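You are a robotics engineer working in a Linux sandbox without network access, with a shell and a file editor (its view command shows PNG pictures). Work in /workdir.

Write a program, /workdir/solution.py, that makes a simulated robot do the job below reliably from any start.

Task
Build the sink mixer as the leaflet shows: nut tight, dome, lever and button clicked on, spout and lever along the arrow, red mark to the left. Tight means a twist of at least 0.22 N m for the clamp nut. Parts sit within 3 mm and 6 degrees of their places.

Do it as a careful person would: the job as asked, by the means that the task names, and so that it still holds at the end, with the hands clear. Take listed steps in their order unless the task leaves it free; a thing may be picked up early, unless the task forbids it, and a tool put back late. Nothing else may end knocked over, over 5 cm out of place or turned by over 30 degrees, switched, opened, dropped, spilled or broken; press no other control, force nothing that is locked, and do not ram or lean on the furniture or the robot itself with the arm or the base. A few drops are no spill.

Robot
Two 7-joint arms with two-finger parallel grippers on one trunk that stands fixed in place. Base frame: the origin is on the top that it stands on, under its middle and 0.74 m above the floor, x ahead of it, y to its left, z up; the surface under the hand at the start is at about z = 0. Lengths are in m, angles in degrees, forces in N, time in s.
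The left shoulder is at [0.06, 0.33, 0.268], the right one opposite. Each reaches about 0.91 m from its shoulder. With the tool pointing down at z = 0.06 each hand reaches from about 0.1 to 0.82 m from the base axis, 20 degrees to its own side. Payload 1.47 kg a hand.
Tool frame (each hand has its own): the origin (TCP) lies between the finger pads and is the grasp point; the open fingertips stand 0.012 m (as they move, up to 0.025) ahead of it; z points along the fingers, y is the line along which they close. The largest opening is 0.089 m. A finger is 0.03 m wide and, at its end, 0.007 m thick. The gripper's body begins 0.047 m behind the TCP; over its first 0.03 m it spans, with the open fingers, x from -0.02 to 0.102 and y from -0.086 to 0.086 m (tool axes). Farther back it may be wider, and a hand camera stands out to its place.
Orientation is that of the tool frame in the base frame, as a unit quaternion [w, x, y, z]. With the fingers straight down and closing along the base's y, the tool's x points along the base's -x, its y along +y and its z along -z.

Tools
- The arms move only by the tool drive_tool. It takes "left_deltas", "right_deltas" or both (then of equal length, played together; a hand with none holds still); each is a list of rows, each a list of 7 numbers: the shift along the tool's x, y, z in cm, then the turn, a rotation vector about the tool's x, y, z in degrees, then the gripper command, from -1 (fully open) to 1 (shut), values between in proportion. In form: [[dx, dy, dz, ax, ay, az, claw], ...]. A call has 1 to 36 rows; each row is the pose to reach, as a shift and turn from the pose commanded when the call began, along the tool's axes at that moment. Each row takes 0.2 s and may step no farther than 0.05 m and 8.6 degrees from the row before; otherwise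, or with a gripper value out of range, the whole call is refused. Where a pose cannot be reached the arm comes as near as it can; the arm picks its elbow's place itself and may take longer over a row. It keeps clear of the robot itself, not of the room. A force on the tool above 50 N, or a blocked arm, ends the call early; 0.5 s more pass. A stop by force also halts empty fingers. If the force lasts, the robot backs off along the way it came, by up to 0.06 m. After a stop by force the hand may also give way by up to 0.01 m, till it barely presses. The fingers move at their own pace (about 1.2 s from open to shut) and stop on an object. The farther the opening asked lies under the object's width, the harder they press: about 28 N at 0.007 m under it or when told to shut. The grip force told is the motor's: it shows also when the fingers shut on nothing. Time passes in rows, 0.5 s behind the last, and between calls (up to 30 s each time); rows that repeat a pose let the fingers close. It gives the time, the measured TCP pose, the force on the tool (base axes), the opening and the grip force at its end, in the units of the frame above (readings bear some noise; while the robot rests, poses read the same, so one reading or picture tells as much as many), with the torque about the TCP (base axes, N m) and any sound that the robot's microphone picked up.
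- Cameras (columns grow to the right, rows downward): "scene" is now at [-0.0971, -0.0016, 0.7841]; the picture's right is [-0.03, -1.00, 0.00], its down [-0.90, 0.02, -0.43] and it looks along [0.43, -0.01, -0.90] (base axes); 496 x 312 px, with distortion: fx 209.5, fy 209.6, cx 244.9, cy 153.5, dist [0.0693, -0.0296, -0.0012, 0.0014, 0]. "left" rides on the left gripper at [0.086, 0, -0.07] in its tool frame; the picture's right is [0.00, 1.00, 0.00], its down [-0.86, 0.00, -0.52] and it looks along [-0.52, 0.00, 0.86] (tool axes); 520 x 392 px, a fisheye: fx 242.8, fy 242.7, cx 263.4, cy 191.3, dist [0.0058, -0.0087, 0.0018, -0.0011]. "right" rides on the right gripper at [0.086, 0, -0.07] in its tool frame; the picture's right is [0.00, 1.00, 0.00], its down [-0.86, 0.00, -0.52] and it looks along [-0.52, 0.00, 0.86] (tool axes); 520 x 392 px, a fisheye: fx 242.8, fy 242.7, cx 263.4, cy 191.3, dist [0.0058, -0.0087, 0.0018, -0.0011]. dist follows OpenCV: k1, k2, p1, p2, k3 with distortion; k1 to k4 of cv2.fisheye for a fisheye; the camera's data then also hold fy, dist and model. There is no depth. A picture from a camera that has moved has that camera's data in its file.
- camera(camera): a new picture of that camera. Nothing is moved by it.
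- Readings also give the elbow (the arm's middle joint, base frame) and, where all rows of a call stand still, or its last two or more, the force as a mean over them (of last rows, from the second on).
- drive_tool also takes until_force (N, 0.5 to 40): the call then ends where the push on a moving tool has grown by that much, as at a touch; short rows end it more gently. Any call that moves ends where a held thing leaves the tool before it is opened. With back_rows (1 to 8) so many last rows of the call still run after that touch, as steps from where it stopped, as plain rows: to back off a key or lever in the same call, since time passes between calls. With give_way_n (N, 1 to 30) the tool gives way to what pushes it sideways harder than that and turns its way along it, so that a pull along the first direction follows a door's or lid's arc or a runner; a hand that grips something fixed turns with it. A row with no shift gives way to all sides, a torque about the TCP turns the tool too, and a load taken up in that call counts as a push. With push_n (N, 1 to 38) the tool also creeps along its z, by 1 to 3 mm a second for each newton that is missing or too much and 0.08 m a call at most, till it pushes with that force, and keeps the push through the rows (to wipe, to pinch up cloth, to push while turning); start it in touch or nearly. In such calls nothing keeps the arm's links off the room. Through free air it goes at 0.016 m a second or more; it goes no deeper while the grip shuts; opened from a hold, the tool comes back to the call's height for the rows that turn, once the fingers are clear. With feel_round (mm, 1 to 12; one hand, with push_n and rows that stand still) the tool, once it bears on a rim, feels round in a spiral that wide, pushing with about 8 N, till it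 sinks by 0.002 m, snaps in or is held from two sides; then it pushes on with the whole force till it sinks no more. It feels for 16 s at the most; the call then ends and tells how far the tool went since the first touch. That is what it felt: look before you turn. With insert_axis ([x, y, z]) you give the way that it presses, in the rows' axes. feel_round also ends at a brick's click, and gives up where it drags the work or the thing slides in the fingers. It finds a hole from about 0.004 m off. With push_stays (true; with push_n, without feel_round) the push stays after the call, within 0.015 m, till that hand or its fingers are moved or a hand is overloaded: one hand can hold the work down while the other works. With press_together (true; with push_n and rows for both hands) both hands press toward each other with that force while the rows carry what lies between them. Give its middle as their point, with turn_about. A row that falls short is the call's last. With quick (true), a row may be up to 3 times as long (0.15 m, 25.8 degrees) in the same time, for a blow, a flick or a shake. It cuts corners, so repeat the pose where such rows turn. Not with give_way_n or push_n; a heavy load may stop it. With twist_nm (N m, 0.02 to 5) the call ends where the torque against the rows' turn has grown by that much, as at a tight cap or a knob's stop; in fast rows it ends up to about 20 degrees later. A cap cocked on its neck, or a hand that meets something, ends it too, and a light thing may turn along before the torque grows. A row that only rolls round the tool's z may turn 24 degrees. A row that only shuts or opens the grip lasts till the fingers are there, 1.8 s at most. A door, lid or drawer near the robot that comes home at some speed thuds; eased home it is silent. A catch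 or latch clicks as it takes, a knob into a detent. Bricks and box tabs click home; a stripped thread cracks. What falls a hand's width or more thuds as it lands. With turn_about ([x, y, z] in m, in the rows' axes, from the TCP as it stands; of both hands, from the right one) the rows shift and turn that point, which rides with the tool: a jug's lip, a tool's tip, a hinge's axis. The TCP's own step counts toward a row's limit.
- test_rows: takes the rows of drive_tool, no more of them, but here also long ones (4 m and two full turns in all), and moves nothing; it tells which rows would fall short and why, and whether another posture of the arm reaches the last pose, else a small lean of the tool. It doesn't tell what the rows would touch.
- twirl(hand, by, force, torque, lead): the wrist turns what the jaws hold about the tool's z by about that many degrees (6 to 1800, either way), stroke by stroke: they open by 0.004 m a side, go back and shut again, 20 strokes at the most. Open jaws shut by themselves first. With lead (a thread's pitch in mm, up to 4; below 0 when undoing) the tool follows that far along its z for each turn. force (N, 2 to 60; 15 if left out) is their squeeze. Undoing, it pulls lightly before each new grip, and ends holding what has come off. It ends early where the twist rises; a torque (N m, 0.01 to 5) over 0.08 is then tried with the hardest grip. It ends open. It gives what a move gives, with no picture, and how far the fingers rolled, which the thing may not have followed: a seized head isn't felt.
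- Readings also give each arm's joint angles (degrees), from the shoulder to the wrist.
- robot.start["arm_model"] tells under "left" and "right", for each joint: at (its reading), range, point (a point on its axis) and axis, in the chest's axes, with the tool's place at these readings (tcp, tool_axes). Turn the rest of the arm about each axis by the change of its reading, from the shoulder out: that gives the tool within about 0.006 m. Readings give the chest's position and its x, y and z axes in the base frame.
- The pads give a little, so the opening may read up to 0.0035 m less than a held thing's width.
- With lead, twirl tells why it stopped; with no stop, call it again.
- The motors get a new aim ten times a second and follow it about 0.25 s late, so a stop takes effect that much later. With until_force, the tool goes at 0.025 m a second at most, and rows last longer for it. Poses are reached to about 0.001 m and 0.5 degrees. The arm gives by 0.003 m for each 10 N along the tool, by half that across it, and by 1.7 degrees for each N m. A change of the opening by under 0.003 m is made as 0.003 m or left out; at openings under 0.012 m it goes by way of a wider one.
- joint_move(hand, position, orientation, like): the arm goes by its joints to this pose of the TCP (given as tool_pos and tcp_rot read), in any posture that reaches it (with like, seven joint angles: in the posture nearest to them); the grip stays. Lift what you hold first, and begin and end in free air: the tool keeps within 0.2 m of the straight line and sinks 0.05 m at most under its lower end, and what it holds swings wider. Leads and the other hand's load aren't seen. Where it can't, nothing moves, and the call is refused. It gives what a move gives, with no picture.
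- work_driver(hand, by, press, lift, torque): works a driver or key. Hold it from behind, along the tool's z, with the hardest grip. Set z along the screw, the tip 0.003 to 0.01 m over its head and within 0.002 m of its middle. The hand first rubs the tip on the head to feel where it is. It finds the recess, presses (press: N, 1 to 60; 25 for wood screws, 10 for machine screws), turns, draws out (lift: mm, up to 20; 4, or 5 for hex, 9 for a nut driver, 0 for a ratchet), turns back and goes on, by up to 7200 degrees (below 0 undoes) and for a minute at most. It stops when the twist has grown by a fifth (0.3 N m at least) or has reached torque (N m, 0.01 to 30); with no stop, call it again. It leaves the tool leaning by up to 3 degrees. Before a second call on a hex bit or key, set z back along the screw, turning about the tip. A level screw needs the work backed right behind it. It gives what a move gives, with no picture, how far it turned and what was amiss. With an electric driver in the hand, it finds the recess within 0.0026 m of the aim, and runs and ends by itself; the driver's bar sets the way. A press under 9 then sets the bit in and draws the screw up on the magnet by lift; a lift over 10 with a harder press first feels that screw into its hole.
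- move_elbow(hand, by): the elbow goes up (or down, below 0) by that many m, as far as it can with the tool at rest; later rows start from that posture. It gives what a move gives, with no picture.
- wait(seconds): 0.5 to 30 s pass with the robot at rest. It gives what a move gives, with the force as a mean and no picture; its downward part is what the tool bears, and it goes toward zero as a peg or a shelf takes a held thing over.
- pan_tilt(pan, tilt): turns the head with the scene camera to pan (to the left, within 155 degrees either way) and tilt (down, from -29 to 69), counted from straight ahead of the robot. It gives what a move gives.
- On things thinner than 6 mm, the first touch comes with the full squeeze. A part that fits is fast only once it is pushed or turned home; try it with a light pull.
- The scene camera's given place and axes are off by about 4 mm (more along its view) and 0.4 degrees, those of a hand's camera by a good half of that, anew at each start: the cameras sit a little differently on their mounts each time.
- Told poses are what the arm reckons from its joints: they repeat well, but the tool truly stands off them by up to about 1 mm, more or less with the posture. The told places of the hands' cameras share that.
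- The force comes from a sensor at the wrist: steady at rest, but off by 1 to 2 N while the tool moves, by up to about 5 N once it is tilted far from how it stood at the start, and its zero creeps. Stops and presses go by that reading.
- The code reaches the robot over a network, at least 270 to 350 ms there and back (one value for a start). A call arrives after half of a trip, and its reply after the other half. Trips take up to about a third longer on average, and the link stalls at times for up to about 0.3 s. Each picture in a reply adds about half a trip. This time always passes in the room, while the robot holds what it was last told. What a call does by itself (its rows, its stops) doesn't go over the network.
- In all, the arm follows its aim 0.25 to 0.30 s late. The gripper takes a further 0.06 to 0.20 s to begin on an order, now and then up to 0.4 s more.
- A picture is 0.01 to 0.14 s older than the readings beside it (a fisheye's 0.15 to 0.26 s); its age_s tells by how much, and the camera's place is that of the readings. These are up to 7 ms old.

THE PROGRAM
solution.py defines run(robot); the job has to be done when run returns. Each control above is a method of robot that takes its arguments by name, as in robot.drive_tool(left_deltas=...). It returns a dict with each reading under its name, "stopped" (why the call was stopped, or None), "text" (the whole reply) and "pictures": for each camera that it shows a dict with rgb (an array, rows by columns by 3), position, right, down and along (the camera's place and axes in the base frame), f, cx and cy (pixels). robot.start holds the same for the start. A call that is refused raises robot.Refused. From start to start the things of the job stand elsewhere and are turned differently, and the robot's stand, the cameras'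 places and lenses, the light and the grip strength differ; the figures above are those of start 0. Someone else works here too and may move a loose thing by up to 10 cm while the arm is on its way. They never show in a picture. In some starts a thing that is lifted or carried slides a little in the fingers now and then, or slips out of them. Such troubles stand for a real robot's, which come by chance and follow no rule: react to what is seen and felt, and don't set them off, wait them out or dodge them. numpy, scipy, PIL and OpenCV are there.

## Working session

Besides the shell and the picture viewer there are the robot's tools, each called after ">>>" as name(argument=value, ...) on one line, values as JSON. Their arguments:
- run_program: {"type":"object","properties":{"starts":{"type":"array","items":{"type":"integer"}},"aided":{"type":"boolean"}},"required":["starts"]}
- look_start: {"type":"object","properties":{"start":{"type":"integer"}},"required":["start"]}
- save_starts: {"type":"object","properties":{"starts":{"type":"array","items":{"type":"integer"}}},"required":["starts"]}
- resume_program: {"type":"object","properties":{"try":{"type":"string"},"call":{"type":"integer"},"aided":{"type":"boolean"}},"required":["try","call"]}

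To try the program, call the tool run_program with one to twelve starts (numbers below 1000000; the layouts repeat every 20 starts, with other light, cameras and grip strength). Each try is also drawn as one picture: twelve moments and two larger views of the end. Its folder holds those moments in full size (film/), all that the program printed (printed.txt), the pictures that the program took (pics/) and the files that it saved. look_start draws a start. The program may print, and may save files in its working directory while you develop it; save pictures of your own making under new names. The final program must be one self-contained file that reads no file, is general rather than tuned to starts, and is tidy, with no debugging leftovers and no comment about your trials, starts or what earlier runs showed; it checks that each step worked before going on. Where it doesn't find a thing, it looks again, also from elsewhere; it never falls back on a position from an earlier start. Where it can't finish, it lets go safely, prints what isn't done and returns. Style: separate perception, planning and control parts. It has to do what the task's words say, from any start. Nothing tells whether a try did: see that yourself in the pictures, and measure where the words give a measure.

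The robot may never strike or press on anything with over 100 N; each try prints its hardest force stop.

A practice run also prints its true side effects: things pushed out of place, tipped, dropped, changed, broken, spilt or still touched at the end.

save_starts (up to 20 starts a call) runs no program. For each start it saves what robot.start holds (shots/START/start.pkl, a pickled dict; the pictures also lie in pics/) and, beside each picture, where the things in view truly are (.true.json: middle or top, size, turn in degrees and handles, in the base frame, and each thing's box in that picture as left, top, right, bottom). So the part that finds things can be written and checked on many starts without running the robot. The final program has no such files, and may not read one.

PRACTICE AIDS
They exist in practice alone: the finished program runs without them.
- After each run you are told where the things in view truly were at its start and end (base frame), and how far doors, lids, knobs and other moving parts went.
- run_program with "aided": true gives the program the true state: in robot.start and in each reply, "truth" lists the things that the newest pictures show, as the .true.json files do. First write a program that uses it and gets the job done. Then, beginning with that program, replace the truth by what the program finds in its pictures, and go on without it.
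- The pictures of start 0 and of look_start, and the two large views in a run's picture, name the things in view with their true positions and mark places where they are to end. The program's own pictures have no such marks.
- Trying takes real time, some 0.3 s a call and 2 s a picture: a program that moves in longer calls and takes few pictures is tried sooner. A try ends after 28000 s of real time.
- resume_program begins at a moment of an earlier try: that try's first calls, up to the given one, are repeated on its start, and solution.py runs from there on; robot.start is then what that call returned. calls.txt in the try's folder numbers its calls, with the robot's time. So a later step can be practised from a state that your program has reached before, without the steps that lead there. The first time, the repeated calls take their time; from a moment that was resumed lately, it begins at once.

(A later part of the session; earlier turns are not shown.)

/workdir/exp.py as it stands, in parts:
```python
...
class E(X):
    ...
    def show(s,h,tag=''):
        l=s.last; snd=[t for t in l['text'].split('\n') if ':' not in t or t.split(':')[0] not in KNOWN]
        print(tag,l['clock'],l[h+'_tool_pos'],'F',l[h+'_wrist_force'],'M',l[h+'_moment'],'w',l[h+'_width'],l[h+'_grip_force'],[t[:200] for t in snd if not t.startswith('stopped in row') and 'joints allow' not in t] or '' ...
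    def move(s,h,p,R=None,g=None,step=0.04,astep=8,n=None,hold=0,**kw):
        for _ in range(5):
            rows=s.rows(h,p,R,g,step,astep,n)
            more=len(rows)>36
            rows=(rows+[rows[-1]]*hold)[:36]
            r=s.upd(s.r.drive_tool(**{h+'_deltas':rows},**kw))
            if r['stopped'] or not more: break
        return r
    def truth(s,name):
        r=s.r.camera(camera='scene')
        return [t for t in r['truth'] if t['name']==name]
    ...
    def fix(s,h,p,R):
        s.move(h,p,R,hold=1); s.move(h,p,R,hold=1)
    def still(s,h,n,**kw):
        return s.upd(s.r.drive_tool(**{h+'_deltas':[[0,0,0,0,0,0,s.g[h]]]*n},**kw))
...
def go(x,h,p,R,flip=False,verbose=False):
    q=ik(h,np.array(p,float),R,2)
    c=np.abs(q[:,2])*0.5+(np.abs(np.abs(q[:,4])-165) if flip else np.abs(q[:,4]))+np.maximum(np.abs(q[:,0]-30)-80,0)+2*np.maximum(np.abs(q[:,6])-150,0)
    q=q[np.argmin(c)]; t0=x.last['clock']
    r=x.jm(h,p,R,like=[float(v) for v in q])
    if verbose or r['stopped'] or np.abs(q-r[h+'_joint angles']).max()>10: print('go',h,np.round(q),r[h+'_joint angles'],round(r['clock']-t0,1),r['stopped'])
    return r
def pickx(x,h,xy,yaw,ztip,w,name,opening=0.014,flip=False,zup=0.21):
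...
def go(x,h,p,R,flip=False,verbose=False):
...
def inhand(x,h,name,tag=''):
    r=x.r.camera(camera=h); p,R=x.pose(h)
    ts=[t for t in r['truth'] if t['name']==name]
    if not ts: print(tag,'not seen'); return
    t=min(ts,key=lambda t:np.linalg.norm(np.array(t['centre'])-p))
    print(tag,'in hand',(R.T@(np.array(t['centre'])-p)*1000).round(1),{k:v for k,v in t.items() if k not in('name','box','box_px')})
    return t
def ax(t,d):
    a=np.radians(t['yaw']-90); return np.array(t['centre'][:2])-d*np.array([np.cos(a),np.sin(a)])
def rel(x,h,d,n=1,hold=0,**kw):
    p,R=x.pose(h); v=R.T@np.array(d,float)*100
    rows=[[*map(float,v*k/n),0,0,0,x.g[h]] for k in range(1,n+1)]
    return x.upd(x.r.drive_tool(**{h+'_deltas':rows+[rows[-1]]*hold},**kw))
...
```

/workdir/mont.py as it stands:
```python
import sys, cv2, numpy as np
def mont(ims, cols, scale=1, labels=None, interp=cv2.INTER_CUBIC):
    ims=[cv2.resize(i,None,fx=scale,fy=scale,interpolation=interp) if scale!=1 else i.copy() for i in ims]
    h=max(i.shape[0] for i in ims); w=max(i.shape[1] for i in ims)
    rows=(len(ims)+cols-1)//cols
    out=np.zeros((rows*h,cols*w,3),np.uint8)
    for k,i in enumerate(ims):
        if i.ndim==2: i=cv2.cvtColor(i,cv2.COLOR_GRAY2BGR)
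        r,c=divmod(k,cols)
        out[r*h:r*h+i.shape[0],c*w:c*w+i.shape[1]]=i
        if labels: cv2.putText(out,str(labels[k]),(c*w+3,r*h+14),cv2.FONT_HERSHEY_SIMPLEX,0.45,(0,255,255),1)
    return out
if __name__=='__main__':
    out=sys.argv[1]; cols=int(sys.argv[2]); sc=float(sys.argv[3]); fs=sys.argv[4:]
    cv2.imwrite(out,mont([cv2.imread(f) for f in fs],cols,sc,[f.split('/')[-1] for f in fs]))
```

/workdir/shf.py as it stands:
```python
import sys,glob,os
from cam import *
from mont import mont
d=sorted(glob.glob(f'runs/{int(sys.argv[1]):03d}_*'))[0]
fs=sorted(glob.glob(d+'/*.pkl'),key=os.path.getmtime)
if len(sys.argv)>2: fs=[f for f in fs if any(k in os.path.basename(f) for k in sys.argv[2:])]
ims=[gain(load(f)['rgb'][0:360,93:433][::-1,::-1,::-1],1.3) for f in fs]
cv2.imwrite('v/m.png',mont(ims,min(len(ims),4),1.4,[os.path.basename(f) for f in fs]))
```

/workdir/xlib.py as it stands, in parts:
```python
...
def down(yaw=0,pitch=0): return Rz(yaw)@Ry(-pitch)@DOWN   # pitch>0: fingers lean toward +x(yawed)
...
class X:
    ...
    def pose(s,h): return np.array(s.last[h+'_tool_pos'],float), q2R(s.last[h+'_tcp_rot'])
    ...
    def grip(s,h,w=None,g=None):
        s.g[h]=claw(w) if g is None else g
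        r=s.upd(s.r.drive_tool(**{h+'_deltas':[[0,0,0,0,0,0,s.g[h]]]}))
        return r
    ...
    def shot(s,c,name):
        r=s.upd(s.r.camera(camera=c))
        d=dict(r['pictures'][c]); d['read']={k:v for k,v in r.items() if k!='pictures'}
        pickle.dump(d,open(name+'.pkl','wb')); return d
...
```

>>> resume_program(try="025_start0", call=232, aided=true)

```text
start 0: the program ran to its end; ended at 445 s after 21 calls; force stops 0; side effects: tap nut is still touched; tap dome is still touched; picture: runs/026_start0/film.png
truly, at the start (base frame, m): base ring middle [0.189, 0.269, 0.005], turned 114.0 degrees; slip ring middle [0.324, 0.41, 0.021], turned -75.0 degrees; swivel spout middle [0.495, 0.35, 0.021], turned -177.0 degrees; slip ring middle [0.347, 0.323, 0.021], turned -75.0 degrees; tap cartridge middle [0.241, -0.167, 0.033], turned -170.0 degrees; clamp nut middle [0.318, -0.307, 0.011], turned -8.0 degrees; dome cover middle [0.119, -0.143, 0.008], turned -8.0 degrees; tap lever middle [0.379, -0.15, 0.014], turned -106.0 degrees; index button middle [0.314, -0.24, 0.008], turned 18.0 degrees; mixer leaflet middle [0.662, 0.045, 0.133], turned -91.0 degrees; ring rest middle [0.335, 0.367, 0.012], turned -75.0 degrees
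truly, at the end (base frame, m): base ring middle [0.36, 0.05, 0.035], turned 24.0 degrees; slip ring middle [0.36, 0.05, 0.088], turned -45.0 degrees; swivel spout middle [0.287, 0.051, 0.109], turned -91.0 degrees; slip ring middle [0.36, 0.05, 0.135], turned 42.0 degrees; tap cartridge middle [0.359, 0.05, 0.149], turned -91.0 degrees; clamp nut middle [0.36, 0.05, 0.15], turned -96.0 degrees; dome cover middle [0.361, 0.05, 0.17], turned 55.0 degrees; tap lever middle [0.379, -0.15, 0.014], turned -106.0 degrees; index button middle [0.314, -0.24, 0.008], turned 18.0 degrees; mixer leaflet middle [0.662, 0.045, 0.133], turned -91.0 degrees; ring rest middle [0.335, 0.367, 0.012], turned -75.0 degrees
refused [ -13.  -21.   69.  119. -159.  -69.  -72.] [ 42.   2.  10. 111.  -0.  67.  52.] [[0.36 0.05 0.25]] it found no way there; nothing moved
refused [ -13.  -21.   69.  119. -159.  -69.  -72.] [ 15.  -9.  39. 115. -80.  -1. -10.] [[0.336 0.215 0.462]] it found no way there; nothing moved
refused [ -13.  -21.   69.  119. -159.  -69.  -72.] [   1.  -15.   54.  117. -120.  -35.  -41.] [[0.176 0.171 0.346]] it found no way there; nothing moved
ok [ -13.  -21.   69.  119. -159.  -69.  -72.] [  -6.  -18.   62.  118. -140.  -52.  -57.] [-5.6, -17.1, 61.7, 118.1, -140.1, -52.0, -56.2]
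ok [  -6.  -17.   62.  118. -140.  -52.  -56.] [   1.  -15.   54.  117. -120.  -35.  -41.] [2.0, -14.7, 53.4, 117.4, -119.6, -34.9, -41.3]
refused [   2.  -15.   53.  117. -120.  -35.  -41.] [ 15.  -9.  39. 115. -80.  -1. -10.] [[0.336 0.215 0.462]] it found no way there; nothing moved
ok [   2.  -15.   53.  117. -120.  -35.  -41.] [   8.  -12.   46.  116. -100.  -18.  -26.] [8.6, -12.1, 46.0, 116.7, -98.4, -18.1, -27.1]
ok [  9. -12.  46. 117. -98. -18. -27.] [ 15.  -9.  39. 115. -80.  -1. -10.] [14.9, -9.1, 39.3, 114.9, -81.3, -0.8, -8.9]
refused [ 15.  -9.  39. 115. -81.  -1.  -9.] [ 42.   2.  10. 111.  -0.  67.  52.] [[0.36 0.05 0.25]] it found no way there; nothing moved
refused [ 15.  -9.  39. 115. -81.  -1.  -9.] [ 28.  -4.  25. 113. -41.  33.  22.] [[0.456 0.123 0.388]] it found no way there; nothing moved
ok [ 15.  -9.  39. 115. -81.  -1.  -9.] [ 22.  -6.  32. 114. -61.  16.   6.] [21.1, -6.5, 32.4, 114.1, -61.2, 15.9, 6.5]
ok [ 21.  -6.  32. 114. -61.  16.   6.] [ 28.  -4.  25. 113. -41.  33.  22.] [21.2, -3.8, 31.6, 113.0, -40.0, 33.0, 21.1]
ok [ 21.  -4.  32. 113. -40.  33.  21.] [ 42.   2.  10. 111.  -0.  67.  52.] [39.6, 1.9, 12.2, 111.2, -0.2, 66.9, 51.7]
above 438.6 [0.3598, 0.0491, 0.2103] F [0.1, 0.0, -0.3] M [0.0, 0.03, -0.02] w 0.0493 26.1 
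 in hand [ 1.2 -0.9  3.3] {'centre': [0.361, 0.05, 0.207], 'size': [0.05, 0.05, 0.016], 'yaw': 55.0, 'tilt': 3, 'foot_top_z': [0.197, 0.218]}
in 444.1 [0.3598, 0.0493, 0.1732] F [-0.2, 0.0, 0.4] M [0.0, 0.01, -0.01] w 0.0493 25.9 
 in hand [ 1.2 -0.7  3.2] {'centre': [0.361, 0.05, 0.17], 'size': [0.05, 0.05, 0.016], 'yaw': 55.0, 'tilt': 3, 'foot_top_z': [0.16, 0.18]}
```

```bash
cd /workdir; tail -2 runs/026_start0/calls.txt; cat > solution.py <<'EOF'
import sys; sys.path.insert(0,'/workdir')
from exp import *
def run(robot):
    x=E(robot); h='right'; x.g[h]=1; x.g['left']=-0.5
    x.grip(h,0.064); rel(x,h,[0,0,0.05],n=2); x.shot(h,'dome_loose'); inhand(x,h,'dome cover')
    x.grip(h,0.028); x.fix(h,[*(B+[0,-0.0005]),0.21],down(-180))
    rel(x,h,[0,0,-0.02],n=10,until_force=3); x.show(h,'touch')
    for k in range(16):
        rel(x,h,[0,0,-0.0015],n=1,hold=2); x.show(h,'push')
        if x.last[h+'_wrist_force'][2]>35: break
    inhand(x,h,'dome cover'); x.shot(h,'dome_push')
    rel(x,h,[0,0,0.05],n=2); x.shot(h,'dome_done'); inhand(x,h,'dome cover')
EOF
```

```text
245 444.4 s camera
246 444.9 s camera
```

>>> resume_program(try="026_start0", call=246, aided=true)

```text
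start 0: the program ran to its end; ended at 482 s after 28 calls; force stops 0; side effects: none; picture: runs/027_start0/film.png
truly, at the start (base frame, m): base ring middle [0.189, 0.269, 0.005], turned 114.0 degrees; slip ring middle [0.324, 0.41, 0.021], turned -75.0 degrees; swivel spout middle [0.495, 0.35, 0.021], turned -177.0 degrees; slip ring middle [0.347, 0.323, 0.021], turned -75.0 degrees; tap cartridge middle [0.241, -0.167, 0.033], turned -170.0 degrees; clamp nut middle [0.318, -0.307, 0.011], turned -8.0 degrees; dome cover middle [0.119, -0.143, 0.008], turned -8.0 degrees; tap lever middle [0.379, -0.15, 0.014], turned -106.0 degrees; index button middle [0.314, -0.24, 0.008], turned 18.0 degrees; mixer leaflet middle [0.662, 0.045, 0.133], turned -91.0 degrees; ring rest middle [0.335, 0.367, 0.012], turned -75.0 degrees
truly, at the end (base frame, m): base ring middle [0.36, 0.05, 0.035], turned 24.0 degrees; slip ring middle [0.36, 0.05, 0.088], turned -45.0 degrees; swivel spout middle [0.287, 0.051, 0.109], turned -91.0 degrees; slip ring middle [0.36, 0.05, 0.135], turned 42.0 degrees; tap cartridge middle [0.359, 0.05, 0.149], turned -91.0 degrees; clamp nut middle [0.36, 0.05, 0.15], turned -96.0 degrees; dome cover middle [0.36, 0.05, 0.159], turned 55.0 degrees; tap lever middle [0.379, -0.15, 0.014], turned -106.0 degrees; index button middle [0.314, -0.24, 0.008], turned 18.0 degrees; ring rest middle [0.335, 0.367, 0.012], turned -75.0 degrees; mixer leaflet middle [0.662, 0.045, 0.133], turned -91.0 degrees
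 in hand [ 0.7 -0.6 62.9] {'centre': [0.36, 0.05, 0.161], 'size': [0.05, 0.05, 0.016], 'yaw': 54.0, 'tilt': 0, 'foot_top_z': [0.152, 0.169]}
touch 454.1 [0.3605, 0.05, 0.1937] F [0.0, -0.3, 0.5] M [0.02, 0.04, -0.01] w 0.0284 0.1 
push 455.6 [0.3605, 0.05, 0.1936] F [0.0, 0.0, 2.3] M [-0.03, 0.03, -0.02] w 0.0284 0.3 
push 457.1 [0.3606, 0.0498, 0.1935] F [-0.6, 0.0, 5.6] M [-0.06, 0.08, -0.02] w 0.0284 0.1 
push 458.6 [0.3607, 0.0503, 0.1934] F [-1.6, -1.5, 7.7] M [-0.1, 0.1, -0.01] w 0.0287 1.1 
push 460.1 [0.3607, 0.0503, 0.1933] F [-2.4, -1.9, 10.6] M [-0.11, 0.14, -0.01] w 0.0287 0.9 
push 461.6 [0.3605, 0.0504, 0.1932] F [-1.5, -2.3, 11.9] M [-0.09, 0.11, -0.02] w 0.0287 1.2 
push 463.6 [0.3606, 0.0511, 0.1923] F [-3.8, -2.5, 14.3] M [-0.23, 0.07, -0.06] w 0.0284 0.9 ['heard: snap']
push 465.1 [0.3606, 0.0512, 0.1922] F [-4.1, -3.3, 16.2] M [-0.3, 0.14, -0.05] w 0.0287 1.4 
push 466.6 [0.3606, 0.051, 0.1922] F [-5.1, -3.4, 19.2] M [-0.31, 0.15, -0.06] w 0.0287 1.8 
push 468.7 [0.3607, 0.0509, 0.1924] F [-4.0, -2.9, 19.4] M [-0.3, 0.17, -0.07] w 0.0261 0.1 
push 470.2 [0.3608, 0.0514, 0.192] F [-5.8, -4.4, 22.5] M [-0.36, 0.27, -0.04] w 0.0287 2.3 
push 471.7 [0.3608, 0.0516, 0.192] F [-7.1, -5.6, 26.2] M [-0.45, 0.27, -0.04] w 0.0287 2.9 
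push 473.8 [0.3611, 0.0521, 0.1923] F [-7.5, -5.5, 28.2] M [-0.56, 0.29, -0.06] w 0.0293 4.3 
push 475.2 [0.3609, 0.051, 0.1923] F [-7.2, -8.1, 30.9] M [-0.47, 0.38, 0.01] w 0.0255 9.3 
push 476.8 [0.3609, 0.051, 0.1923] F [-8.6, -9.6, 34.5] M [-0.52, 0.42, -0.01] w 0.0255 9.0 
push 478.3 [0.3609, 0.051, 0.1922] F [-9.6, -12.3, 37.0] M [-0.56, 0.43, -0.01] w 0.0255 9.4 
 in hand [-1.1  0.9 33.2] {'centre': [0.36, 0.05, 0.159], 'size': [0.05, 0.05, 0.016], 'yaw': 55.0, 'tilt': 0, 'foot_top_z': [0.151, 0.168]}
 in hand [-0.3 -0.2 61.8] {'centre': [0.36, 0.05, 0.159], 'size': [0.05, 0.05, 0.016], 'yaw': 55.0, 'tilt': 0, 'foot_top_z': [0.151, 0.168]}
```

```bash
cd /workdir; tail -2 runs/027_start0/calls.txt; cat > solution.py <<'EOF'
import sys; sys.path.insert(0,'/workdir')
from exp import *
def run(robot):
    x=E(robot); h='right'; x.g[h]=0; x.g['left']=-0.5
    t=x.truth('tap lever')[0]; print(t)
    pickx(x,h,ax(t,0.0415),t['yaw']-90+180,0.005,0.044,'lever',zup=0.27); inhand(x,h,'tap lever')
    P=B+[-0.0007,0]
    go(x,h,[*P,0.27],down(BYAW),verbose=False)
    x.fix(h,[*P,0.218],down(BYAW)); x.show(h,'above'); x.shot(h,'lever_above'); inhand(x,h,'tap lever')
    rel(x,h,[0,0,-0.03],n=15,until_force=4); x.show(h,'in'); x.shot(h,'lever_in'); inhand(x,h,'tap lever')
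    x.still(h,3,push_n=8,feel_round=3); x.show(h,'feel'); inhand(x,h,'tap lever'); x.shot(h,'lever_feel')
EOF
```

```text
273 481.5 s camera
274 482.0 s camera
```

>>> resume_program(try="027_start0", call=274, aided=true)

```text
start 0: the program ran to its end; ended at 513 s after 22 calls; force stops 0; side effects: tap lever is still touched; picture: runs/028_start0/film.png
truly, at the start (base frame, m): base ring middle [0.189, 0.269, 0.005], turned 114.0 degrees; slip ring middle [0.324, 0.41, 0.021], turned -75.0 degrees; swivel spout middle [0.495, 0.35, 0.021], turned -177.0 degrees; slip ring middle [0.347, 0.323, 0.021], turned -75.0 degrees; tap cartridge middle [0.241, -0.167, 0.033], turned -170.0 degrees; clamp nut middle [0.318, -0.307, 0.011], turned -8.0 degrees; dome cover middle [0.119, -0.143, 0.008], turned -8.0 degrees; tap lever middle [0.379, -0.15, 0.014], turned -106.0 degrees; index button middle [0.314, -0.24, 0.008], turned 18.0 degrees; mixer leaflet middle [0.662, 0.045, 0.133], turned -91.0 degrees; ring rest middle [0.335, 0.367, 0.012], turned -75.0 degrees
truly, at the end (base frame, m): base ring middle [0.36, 0.05, 0.035], turned 24.0 degrees; slip ring middle [0.36, 0.05, 0.088], turned -45.0 degrees; swivel spout middle [0.287, 0.051, 0.109], turned -91.0 degrees; slip ring middle [0.36, 0.05, 0.135], turned 42.0 degrees; clamp nut middle [0.36, 0.05, 0.15], turned -96.0 degrees; dome cover middle [0.36, 0.05, 0.159], turned 55.0 degrees; tap lever middle [0.319, 0.051, 0.184], turned -91.0 degrees; index button middle [0.314, -0.24, 0.008], turned 18.0 degrees; ring rest middle [0.335, 0.367, 0.012], turned -75.0 degrees; mixer leaflet middle [0.662, 0.045, 0.133], turned -91.0 degrees
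{'name': 'tap lever', 'centre': [0.379, -0.15, 0.014], 'size': [0.044, 0.127, 0.027], 'yaw': -106.0, 'tilt': 0, 'foot_top_z': [0.0, 0.027]}
down 492.8 [0.4184, -0.1616, 0.0295] F [0.0, -0.4, -0.1] M [0.06, 0.01, -0.01] w 0.058 0.1 
grip 495.1 [0.4189, -0.1616, 0.0296] F [-0.3, -0.8, 2.5] M [0.05, 0.1, 0.01] w 0.0441 27.2 
lifted 498.0 [0.4181, -0.1621, 0.2695] F [0.0, -0.2, -1.5] M [0.02, 0.01, -0.01] w 0.0441 27.6 
 in hand [41.   0.9 16.4] {'centre': [0.379, -0.15, 0.253], 'size': [0.044, 0.127, 0.027], 'yaw': -106.0, 'tilt': 0, 'foot_top_z': [0.24, 0.267]}
above 503.8 [0.359, 0.0505, 0.2182] F [0.1, -0.1, -1.5] M [0.01, 0.01, -0.01] w 0.0441 27.5 
 in hand [41.   0.1 16.2] {'centre': [0.318, 0.051, 0.202], 'size': [0.044, 0.127, 0.027], 'yaw': -91.0, 'tilt': 0, 'foot_top_z': [0.189, 0.216]}
in 507.3 [0.3599, 0.0504, 0.2089] F [0.4, -0.8, -0.4] M [0.01, -0.03, -0.01] w 0.0441 27.4 
 in hand [41.9  0.2 15.8] {'centre': [0.318, 0.051, 0.193], 'size': [0.044, 0.127, 0.027], 'yaw': -91.0, 'tilt': 0, 'foot_top_z': [0.179, 0.207]}
feel 512.1 [0.3601, 0.0499, 0.1996] F [0.1, -0.7, 0.7] M [0.01, 0.02, 0.0] w 0.0441 27.3 ['the right tool went since the first touch: [0.0004, -0.0007, -0.0093]']
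 in hand [42.   0.9 15.8] {'centre': [0.318, 0.051, 0.184], 'size': [0.044, 0.127, 0.027], 'yaw': -91.0, 'tilt': 0, 'foot_top_z': [0.17, 0.197]}
```

```bash
cd /workdir; tail -2 runs/028_start0/calls.txt; cat > solution.py <<'EOF'
import sys; sys.path.insert(0,'/workdir')
from exp import *
def run(robot):
    x=E(robot); h='right'; x.g[h]=1; x.g['left']=-0.5
    for k in range(14):
        rel(x,h,[0,0,-0.0015],n=1,hold=2); x.show(h,'push')
        if x.last[h+'_wrist_force'][2]>35 or 'heard' in x.last['text']: break
    inhand(x,h,'tap lever'); x.shot(h,'lever_push')
    rel(x,h,[0,0,0.0012*k],n=2); x.show(h,'back')
    x.grip(h,0.06); rel(x,h,[0,0,0.05],n=2); x.shot(h,'lever_done'); inhand(x,h,'tap lever')
    t=x.truth('index button')[0]; print(t)
    pickx(x,h,t['centre'][:2],t['yaw']+180-90-360+180,0.009,0.016,'button',zup=0.27); inhand(x,h,'index button')
    P=B+[0,-0.0003]
    go(x,h,[*P,0.27],down(-180),verbose=False)
    x.fix(h,[*P,0.238],down(-180)); x.show(h,'above'); x.shot(h,'button_above'); inhand(x,h,'index button')
    rel(x,h,[0,0,-0.02],n=15,until_force=4); x.show(h,'in'); x.shot(h,'button_in'); inhand(x,h,'index button')
EOF
```

```text
295 512.5 s camera
296 513.1 s camera
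```

>>> resume_program(try="028_start0", call=296, aided=true)

```text
start 0: the program ran to its end; ended at 578 s after 37 calls; force stops 0; side effects: tap button is still touched; picture: runs/029_start0/film.png
truly, at the start (base frame, m): base ring middle [0.189, 0.269, 0.005], turned 114.0 degrees; slip ring middle [0.324, 0.41, 0.021], turned -75.0 degrees; swivel spout middle [0.495, 0.35, 0.021], turned -177.0 degrees; slip ring middle [0.347, 0.323, 0.021], turned -75.0 degrees; tap cartridge middle [0.241, -0.167, 0.033], turned -170.0 degrees; clamp nut middle [0.318, -0.307, 0.011], turned -8.0 degrees; dome cover middle [0.119, -0.143, 0.008], turned -8.0 degrees; tap lever middle [0.379, -0.15, 0.014], turned -106.0 degrees; index button middle [0.314, -0.24, 0.008], turned 18.0 degrees; mixer leaflet middle [0.662, 0.045, 0.133], turned -91.0 degrees; ring rest middle [0.335, 0.367, 0.012], turned -75.0 degrees
truly, at the end (base frame, m): base ring middle [0.36, 0.05, 0.035], turned 24.0 degrees; slip ring middle [0.36, 0.05, 0.088], turned -45.0 degrees; swivel spout middle [0.287, 0.051, 0.109], turned -91.0 degrees; slip ring middle [0.36, 0.05, 0.135], turned 42.0 degrees; tap cartridge middle [0.359, 0.05, 0.149], turned -91.0 degrees; clamp nut middle [0.36, 0.05, 0.15], turned -92.0 degrees; dome cover middle [0.36, 0.05, 0.159], turned 59.0 degrees; tap lever middle [0.527, -0.17, 0.033], turned -88.0 degrees; index button middle [0.36, 0.051, 0.193], turned -90.0 degrees; ring rest middle [0.335, 0.367, 0.012], turned -75.0 degrees; mixer leaflet middle [0.666, 0.045, 0.133], turned -90.0 degrees
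push 528.4 [0.3551, 0.0553, 0.2061] F [-0.5, -4.1, 9.5] M [-0.09, 0.01, -0.01] w 0.0 20.4 
push 529.9 [0.3551, 0.0553, 0.2061] F [-1.6, -5.1, 11.6] M [-0.1, 0.02, 0.0] w 0.0 20.4 
push 531.4 [0.3551, 0.0553, 0.2061] F [-2.6, -6.5, 15.1] M [-0.17, 0.04, -0.02] w 0.0 20.0 
push 532.9 [0.3551, 0.0553, 0.2061] F [-3.1, -7.3, 17.0] M [-0.2, 0.06, -0.02] w 0.0 20.4 
push 534.4 [0.3551, 0.0553, 0.206] F [-4.6, -8.8, 21.0] M [-0.3, 0.06, -0.03] w 0.0 20.6 
push 535.9 [0.3551, 0.0553, 0.206] F [-5.3, -9.6, 22.3] M [-0.29, 0.08, -0.04] w 0.0 20.0 
push 537.4 [0.355, 0.0553, 0.206] F [-6.4, -11.2, 25.6] M [-0.32, 0.07, -0.03] w 0.0 20.4 
push 538.9 [0.355, 0.0553, 0.206] F [-7.1, -11.9, 27.3] M [-0.34, 0.1, -0.07] w 0.0 20.2 
push 540.5 [0.355, 0.0554, 0.206] F [-8.4, -13.7, 32.2] M [-0.48, 0.11, -0.08] w 0.0 20.4 
push 542.0 [0.355, 0.0554, 0.2059] F [-9.1, -13.9, 31.7] M [-0.38, 0.09, -0.06] w 0.0 20.4 
push 543.5 [0.355, 0.0554, 0.2059] F [-10.7, -16.6, 37.3] M [-0.52, 0.11, -0.09] w 0.0 20.2 
 in hand [-173.3 -224.   173.4] {'centre': [0.527, -0.17, 0.033], 'size': [0.044, 0.127, 0.027], 'yaw': -88.0, 'tilt': 161, 'foot_top_z': [0.0, 0.067]}
back 545.9 [0.3551, 0.0554, 0.2061] F [-2.1, -6.1, 14.4] M [-0.15, 0.02, -0.08] w 0.0 20.2 
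 in hand [-173.7 -224.6  215.4] {'centre': [0.527, -0.17, 0.033], 'size': [0.044, 0.127, 0.027], 'yaw': -88.0, 'tilt': 161, 'foot_top_z': [0.0, 0.067]}
{'name': 'index button', 'centre': [0.314, -0.24, 0.008], 'size': [0.016, 0.016, 0.016], 'yaw': 18.0, 'tilt': 0, 'foot_top_z': [0.0, 0.016]}
down 559.6 [0.3142, -0.2397, 0.034] F [0.2, -0.3, -0.2] M [0.04, 0.05, -0.02] w 0.0299 0.1 
grip 561.3 [0.3141, -0.2397, 0.034] F [0.2, -0.2, -0.2] M [0.02, 0.06, -0.01] w 0.0159 27.6 
lifted 564.0 [0.3133, -0.2406, 0.27] F [0.6, 0.3, -0.6] M [-0.04, 0.1, 0.0] w 0.0159 27.7 
 in hand [ 0.4  0.8 26. ] {'centre': [0.314, -0.24, 0.244], 'size': [0.016, 0.016, 0.016], 'yaw': 18.0, 'tilt': 0, 'foot_top_z': [0.236, 0.252]}
above 571.7 [0.3589, 0.0508, 0.2383] F [-0.1, -0.1, -0.2] M [0.02, 0.01, -0.01] w 0.0159 28.4 
 in hand [ 1.1 -0.1 26.3] {'centre': [0.36, 0.051, 0.212], 'size': [0.016, 0.016, 0.016], 'yaw': -90.0, 'tilt': 0, 'foot_top_z': [0.204, 0.22]}
in 576.6 [0.3592, 0.0504, 0.2182] F [0.2, -0.1, -0.3] M [0.02, 0.06, 0.0] w 0.0159 27.9 
 in hand [ 0.9 -0.6 25.2] {'centre': [0.36, 0.051, 0.193], 'size': [0.016, 0.016, 0.016], 'yaw': -90.0, 'tilt': 0, 'foot_top_z': [0.185, 0.201]}
```

```bash
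cd /workdir; head -5 runs/029_start0/printed.txt; sed -n 272,300p runs/029_start0/calls.txt; ls runs/029_start0 runs/029_start0/film
```

```text
push 528.4 [0.3551, 0.0553, 0.2061] F [-0.5, -4.1, 9.5] M [-0.09, 0.01, -0.01] w 0.0 20.4 
push 529.9 [0.3551, 0.0553, 0.2061] F [-1.6, -5.1, 11.6] M [-0.1, 0.02, 0.0] w 0.0 20.4 
push 531.4 [0.3551, 0.0553, 0.2061] F [-2.6, -6.5, 15.1] M [-0.17, 0.04, -0.02] w 0.0 20.0 
push 532.9 [0.3551, 0.0553, 0.2061] F [-3.1, -7.3, 17.0] M [-0.2, 0.06, -0.02] w 0.0 20.4 
push 534.4 [0.3551, 0.0553, 0.206] F [-4.6, -8.8, 21.0] M [-0.3, 0.06, -0.03] w 0.0 20.6 
272 481.1 s drive_tool
273 481.5 s camera
274 482.0 s camera
275 482.5 s camera
276 484.1 s drive_tool
277 488.9 s joint_move
278 490.6 s drive_tool
279 491.0 s camera
280 492.8 s drive_tool
281 495.1 s drive_tool
282 495.4 s camera
283 497.9 s drive_tool
284 498.2 s camera
285 498.7 s camera
286 500.8 s joint_move
287 502.3 s drive_tool
288 503.6 s drive_tool
289 503.9 s camera
290 504.4 s camera
291 507.2 s drive_tool
292 507.6 s camera
293 508.1 s camera
294 525.8 s drive_tool
295 526.2 s camera
296 526.7 s camera
297 528.4 s drive_tool
298 529.9 s drive_tool
299 531.4 s drive_tool
300 532.9 s drive_tool
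runs/029_start0:
button_above.pkl
button_grip.pkl
button_in.pkl
button_pre.pkl
button_up.pkl
calls.txt
film
film.png
lever_done.pkl
lever_push.pkl
pics
printed.txt
solution.py

runs/029_start0/film:
00_481s.png
01_481s.png
02_507s.png
03_507s.png
04_507s.png
05_534s.png
06_534s.png
07_552s.png
08_552s.png
09_552s.png
10_578s.png
11_578s.png
```

View /workdir/runs/029_start0/film.png

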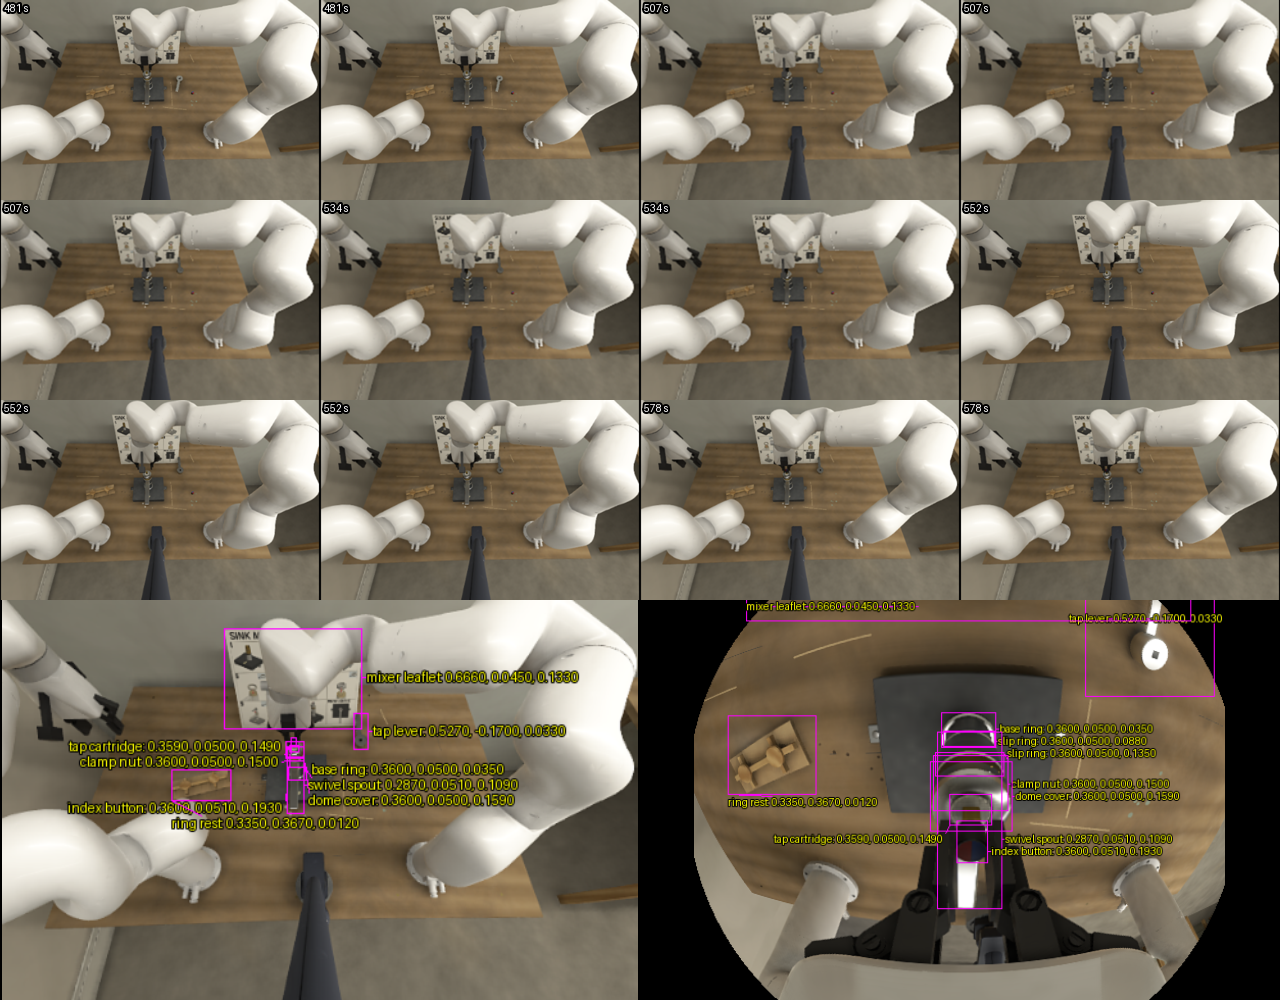

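```bash
cd /workdir; cat > solution.py <<'EOF'
import sys; sys.path.insert(0,'/workdir')
from exp import *
def run(robot):
    x=E(robot); h='right'; x.g[h]=0; x.g['left']=-0.5
    t=x.truth('tap lever')[0]
    pickx(x,h,ax(t,0.0415),t['yaw']-90+180,0.005,0.044,'lever',zup=0.25)
    P=B+[0,-0.0003]
    x.move(h,[*P,0.25],down(BYAW)); x.show(h,'over'); assert x.last[h+'_width']>0.04
    x.fix(h,[*P,0.218],down(BYAW)); x.shot(h,'lever_above'); t=inhand(x,h,'tap lever'); assert np.linalg.norm(ax(t,0.0415)-B)<0.003
    rel(x,h,[0,0,-0.03],n=15,until_force=4); x.show(h,'in')
    if x.pose(h)[0][2]>0.203: x.still(h,3,push_n=8,feel_round=3); x.show(h,'feel')
    for k in range(14):
        rel(x,h,[0,0,-0.0015],n=1,hold=2); x.show(h,'push')
        if x.last[h+'_wrist_force'][2]>35 or 'heard' in x.last['text']: break
    inhand(x,h,'tap lever'); x.shot(h,'lever_push')
    rel(x,h,[0,0,0.0012*k],n=2); x.show(h,'back')
    x.grip(h,0.06); rel(x,h,[0,0,0.05],n=2); x.shot(h,'lever_done'); inhand(x,h,'tap lever')
    t=x.truth('index button')[0]
    pickx(x,h,t['centre'][:2],t['yaw']-90,0.009,0.016,'button',zup=0.27); inhand(x,h,'index button')
    x.move(h,[*P,0.27],down(-180)); x.show(h,'over'); assert x.last[h+'_width']>0.01
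    x.fix(h,[*P,0.238],down(-180)); x.show(h,'above'); x.shot(h,'button_above'); inhand(x,h,'index button')
    rel(x,h,[0,0,-0.02],n=15,until_force=4); x.show(h,'in'); x.shot(h,'button_in'); inhand(x,h,'index button')
EOF
```

```text
(no output)
```

>>> resume_program(try="027_start0", call=274, aided=true)

```text
start 0: the program ran to its end; ended at 564 s after 57 calls; force stops 0; side effects: tap button is still touched; picture: runs/030_start0/film.png
truly, at the start (base frame, m): base ring middle [0.189, 0.269, 0.005], turned 114.0 degrees; slip ring middle [0.324, 0.41, 0.021], turned -75.0 degrees; swivel spout middle [0.495, 0.35, 0.021], turned -177.0 degrees; slip ring middle [0.347, 0.323, 0.021], turned -75.0 degrees; tap cartridge middle [0.241, -0.167, 0.033], turned -170.0 degrees; clamp nut middle [0.318, -0.307, 0.011], turned -8.0 degrees; dome cover middle [0.119, -0.143, 0.008], turned -8.0 degrees; tap lever middle [0.379, -0.15, 0.014], turned -106.0 degrees; index button middle [0.314, -0.24, 0.008], turned 18.0 degrees; mixer leaflet middle [0.662, 0.045, 0.133], turned -91.0 degrees; ring rest middle [0.335, 0.367, 0.012], turned -75.0 degrees
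truly, at the end (base frame, m): base ring middle [0.36, 0.05, 0.035], turned 24.0 degrees; slip ring middle [0.36, 0.05, 0.088], turned -45.0 degrees; swivel spout middle [0.287, 0.051, 0.109], turned -91.0 degrees; slip ring middle [0.36, 0.05, 0.135], turned 42.0 degrees; tap cartridge middle [0.359, 0.05, 0.149], turned -91.0 degrees; clamp nut middle [0.36, 0.05, 0.15], turned -96.0 degrees; dome cover middle [0.36, 0.05, 0.159], turned 55.0 degrees; tap lever middle [0.319, 0.052, 0.184], turned -91.0 degrees; index button middle [0.361, 0.051, 0.203], turned -91.0 degrees; ring rest middle [0.335, 0.367, 0.012], turned -75.0 degrees; mixer leaflet middle [0.662, 0.045, 0.133], turned -91.0 degrees
.7 
push 515.9 [0.3595, 0.0503, 0.1998] F [-1.9, -2.8, 7.7] M [-0.05, 0.18, 0.01] w 0.0441 27.5 
push 517.4 [0.3599, 0.0502, 0.1991] F [-1.9, -3.2, 8.9] M [-0.05, 0.18, 0.01] w 0.0441 27.3 
push 518.9 [0.3602, 0.0502, 0.1987] F [-2.6, -3.9, 10.6] M [-0.07, 0.17, 0.03] w 0.0441 27.6 
push 520.4 [0.3602, 0.0502, 0.1986] F [-1.6, -4.4, 12.4] M [-0.11, 0.2, 0.03] w 0.0441 27.3 
push 521.9 [0.3603, 0.0502, 0.1986] F [-3.2, -5.9, 15.8] M [-0.15, 0.17, 0.03] w 0.0441 27.8 
push 523.3 [0.3602, 0.0502, 0.1985] F [-4.0, -6.8, 17.9] M [-0.18, 0.15, 0.05] w 0.0441 27.8 
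push 524.9 [0.3602, 0.0502, 0.1985] F [-5.4, -8.5, 21.1] M [-0.19, 0.12, 0.05] w 0.0441 27.9 
push 526.4 [0.3607, 0.0502, 0.1964] F [-3.9, -7.6, 18.8] M [-0.16, 0.1, 0.04] w 0.0441 28.1 
push 527.9 [0.3608, 0.0502, 0.1964] F [-5.7, -8.8, 21.4] M [-0.2, 0.12, 0.03] w 0.0441 27.9 
push 529.4 [0.3612, 0.0504, 0.194] F [-4.5, -8.3, 20.3] M [-0.18, 0.11, 0.02] w 0.0441 27.7 
push 530.9 [0.3612, 0.0504, 0.194] F [-4.4, -9.2, 22.8] M [-0.2, 0.15, 0.03] w 0.0441 27.6 
push 532.4 [0.3612, 0.0504, 0.194] F [-5.0, -9.8, 24.6] M [-0.25, 0.18, 0.01] w 0.0441 26.9 
 in hand [42.4  0.8  9.3] {'centre': [0.319, 0.051, 0.184], 'size': [0.044, 0.127, 0.027], 'yaw': -91.0, 'tilt': 0, 'foot_top_z': [0.17, 0.197]}
back 534.7 [0.3607, 0.0501, 0.1942] F [3.0, 0.9, -1.1] M [0.04, -0.05, 0.02] w 0.0441 27.5 
 in hand [42.1  1.4 59.8] {'centre': [0.318, 0.051, 0.184], 'size': [0.044, 0.127, 0.027], 'yaw': -91.0, 'tilt': 0, 'foot_top_z': [0.17, 0.197]}
down 546.9 [0.3144, -0.2396, 0.0342] F [0.0, 0.0, -0.3] M [0.01, 0.01, -0.01] w 0.0299 0.0 
grip 548.8 [0.3143, -0.2397, 0.0343] F [0.0, -0.1, -0.1] M [0.01, 0.02, -0.01] w 0.0159 28.0 
lifted 551.5 [0.3138, -0.2405, 0.2688] F [0.2, -0.4, -0.6] M [0.05, 0.06, 0.0] w 0.0159 28.0 
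 in hand [ 0.1  1.4 24.8] {'centre': [0.315, -0.24, 0.244], 'size': [0.016, 0.016, 0.016], 'yaw': 17.0, 'tilt': 0, 'foot_top_z': [0.236, 0.252]}
over 556.4 [0.3611, 0.0506, 0.2716] F [0.0, -0.2, -0.3] M [0.03, 0.01, -0.02] w 0.0159 28.0 
above 559.0 [0.3605, 0.0502, 0.2381] F [0.0, -0.3, -0.4] M [0.04, 0.01, -0.01] w 0.0159 27.5 
 in hand [ 0.7  0.2 26.1] {'centre': [0.361, 0.05, 0.212], 'size': [0.016, 0.016, 0.016], 'yaw': -91.0, 'tilt': 0, 'foot_top_z': [0.204, 0.22]}
in 562.9 [0.3604, 0.0503, 0.2296] F [-0.2, -0.6, -0.5] M [-0.01, 0.08, -0.01] w 0.0159 28.0 
 in hand [ 0.8 -0.7 26.6] {'centre': [0.361, 0.051, 0.203], 'size': [0.016, 0.016, 0.016], 'yaw': -91.0, 'tilt': 0, 'foot_top_z': [0.195, 0.211]}
```

```bash
cd /workdir; head -12 runs/030_start0/printed.txt; tail -3 runs/030_start0/calls.txt;  python3 shf.py 30 lever_pre lever_up lever_above lever_done button_pre button_up button_above button_in
```

```text
down 493.1 [0.4186, -0.1617, 0.0286] F [0.0, -0.2, -0.2] M [0.04, 0.02, -0.01] w 0.058 0.1 
grip 495.3 [0.4187, -0.1618, 0.0288] F [0.1, -0.2, -0.1] M [0.05, 0.05, -0.01] w 0.0441 27.1 
lifted 498.1 [0.4192, -0.1616, 0.2493] F [-0.1, -0.3, -1.6] M [0.03, -0.01, -0.02] w 0.0441 27.6 
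over 501.5 [0.3604, 0.0502, 0.2514] F [0.0, -0.3, -1.5] M [0.05, -0.01, 0.0] w 0.0441 27.4 
 in hand [41.   1.6 18.4] {'centre': [0.319, 0.052, 0.199], 'size': [0.044, 0.127, 0.027], 'yaw': -92.0, 'tilt': 4, 'foot_top_z': [0.182, 0.217]}
in 508.2 [0.3594, 0.05, 0.2076] F [0.0, -0.2, -1.4] M [0.03, 0.01, 0.0] w 0.0441 27.9 
feel 511.4 [0.3594, 0.0502, 0.2001] F [0.4, -0.2, 0.5] M [0.04, 0.0, 0.0] w 0.0441 27.5 ['the right tool went since the first touch: [-0.0001, -0.0002, -0.0084]']
push 512.9 [0.3594, 0.0503, 0.2] F [-0.1, -0.1, 2.3] M [0.0, 0.05, -0.01] w 0.0441 27.1 
push 514.4 [0.3595, 0.0503, 0.1998] F [-1.3, -2.0, 6.0] M [-0.02, 0.13, 0.01] w 0.0441 27.7 
push 515.9 [0.3595, 0.0503, 0.1998] F [-1.9, -2.8, 7.7] M [-0.05, 0.18, 0.01] w 0.0441 27.5 
push 517.4 [0.3599, 0.0502, 0.1991] F [-1.9, -3.2, 8.9] M [-0.05, 0.18, 0.01] w 0.0441 27.3 
push 518.9 [0.3602, 0.0502, 0.1987] F [-2.6, -3.9, 10.6] M [-0.07, 0.17, 0.03] w 0.0441 27.6 
329 562.9 s drive_tool
330 563.2 s camera
331 563.7 s camera
```

View /workdir/v/m.png

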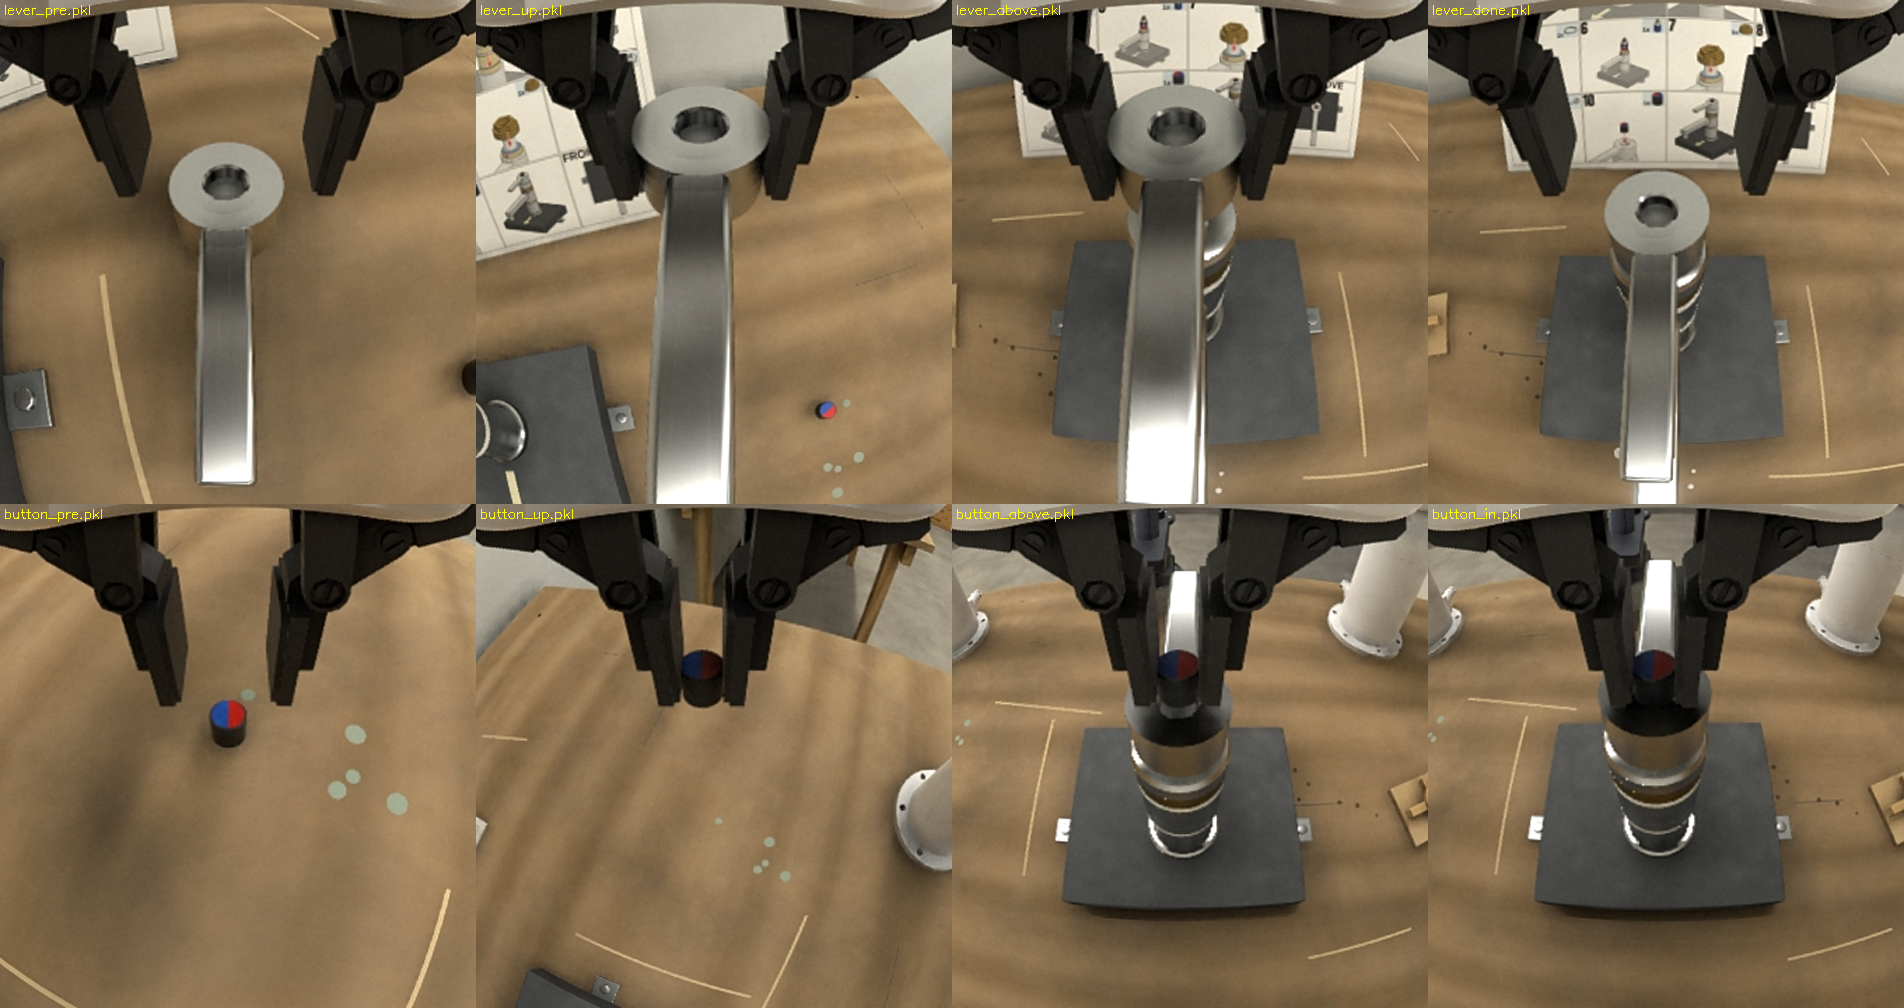

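```bash
cd /workdir; cat > solution.py <<'EOF'
import sys; sys.path.insert(0,'/workdir')
from exp import *
def run(robot):
    x=E(robot); h='right'; x.g[h]=1; x.g['left']=-0.5
    x.show(h,'start'); inhand(x,h,'index button'); assert x.last[h+'_width']>0.01
    x.still(h,3,push_n=5,feel_round=2); x.show(h,'feel'); inhand(x,h,'index button')
    x.grip(h,0.026); rel(x,h,[0,0,0.02],n=2); inhand(x,h,'index button')
    for w in (0.026,0):
        x.grip(h,w); rel(x,h,[0,0,-0.03],n=15,until_force=3); x.show(h,'touch')
        for k in range(14):
            rel(x,h,[0,0,-0.002],n=1,hold=2); print(x.last[h+'_tool_pos'][2],x.last[h+'_wrist_force'][2],'heard' in x.last['text'] and x.last['text'].split('heard')[1][:30],end='; ')
            if x.last[h+'_wrist_force'][2]>40: break
        rel(x,h,[0,0,0.045],n=3); print(x.truth('tap lever'),x.truth('index button'))
EOF
```

```text
(no output)
```

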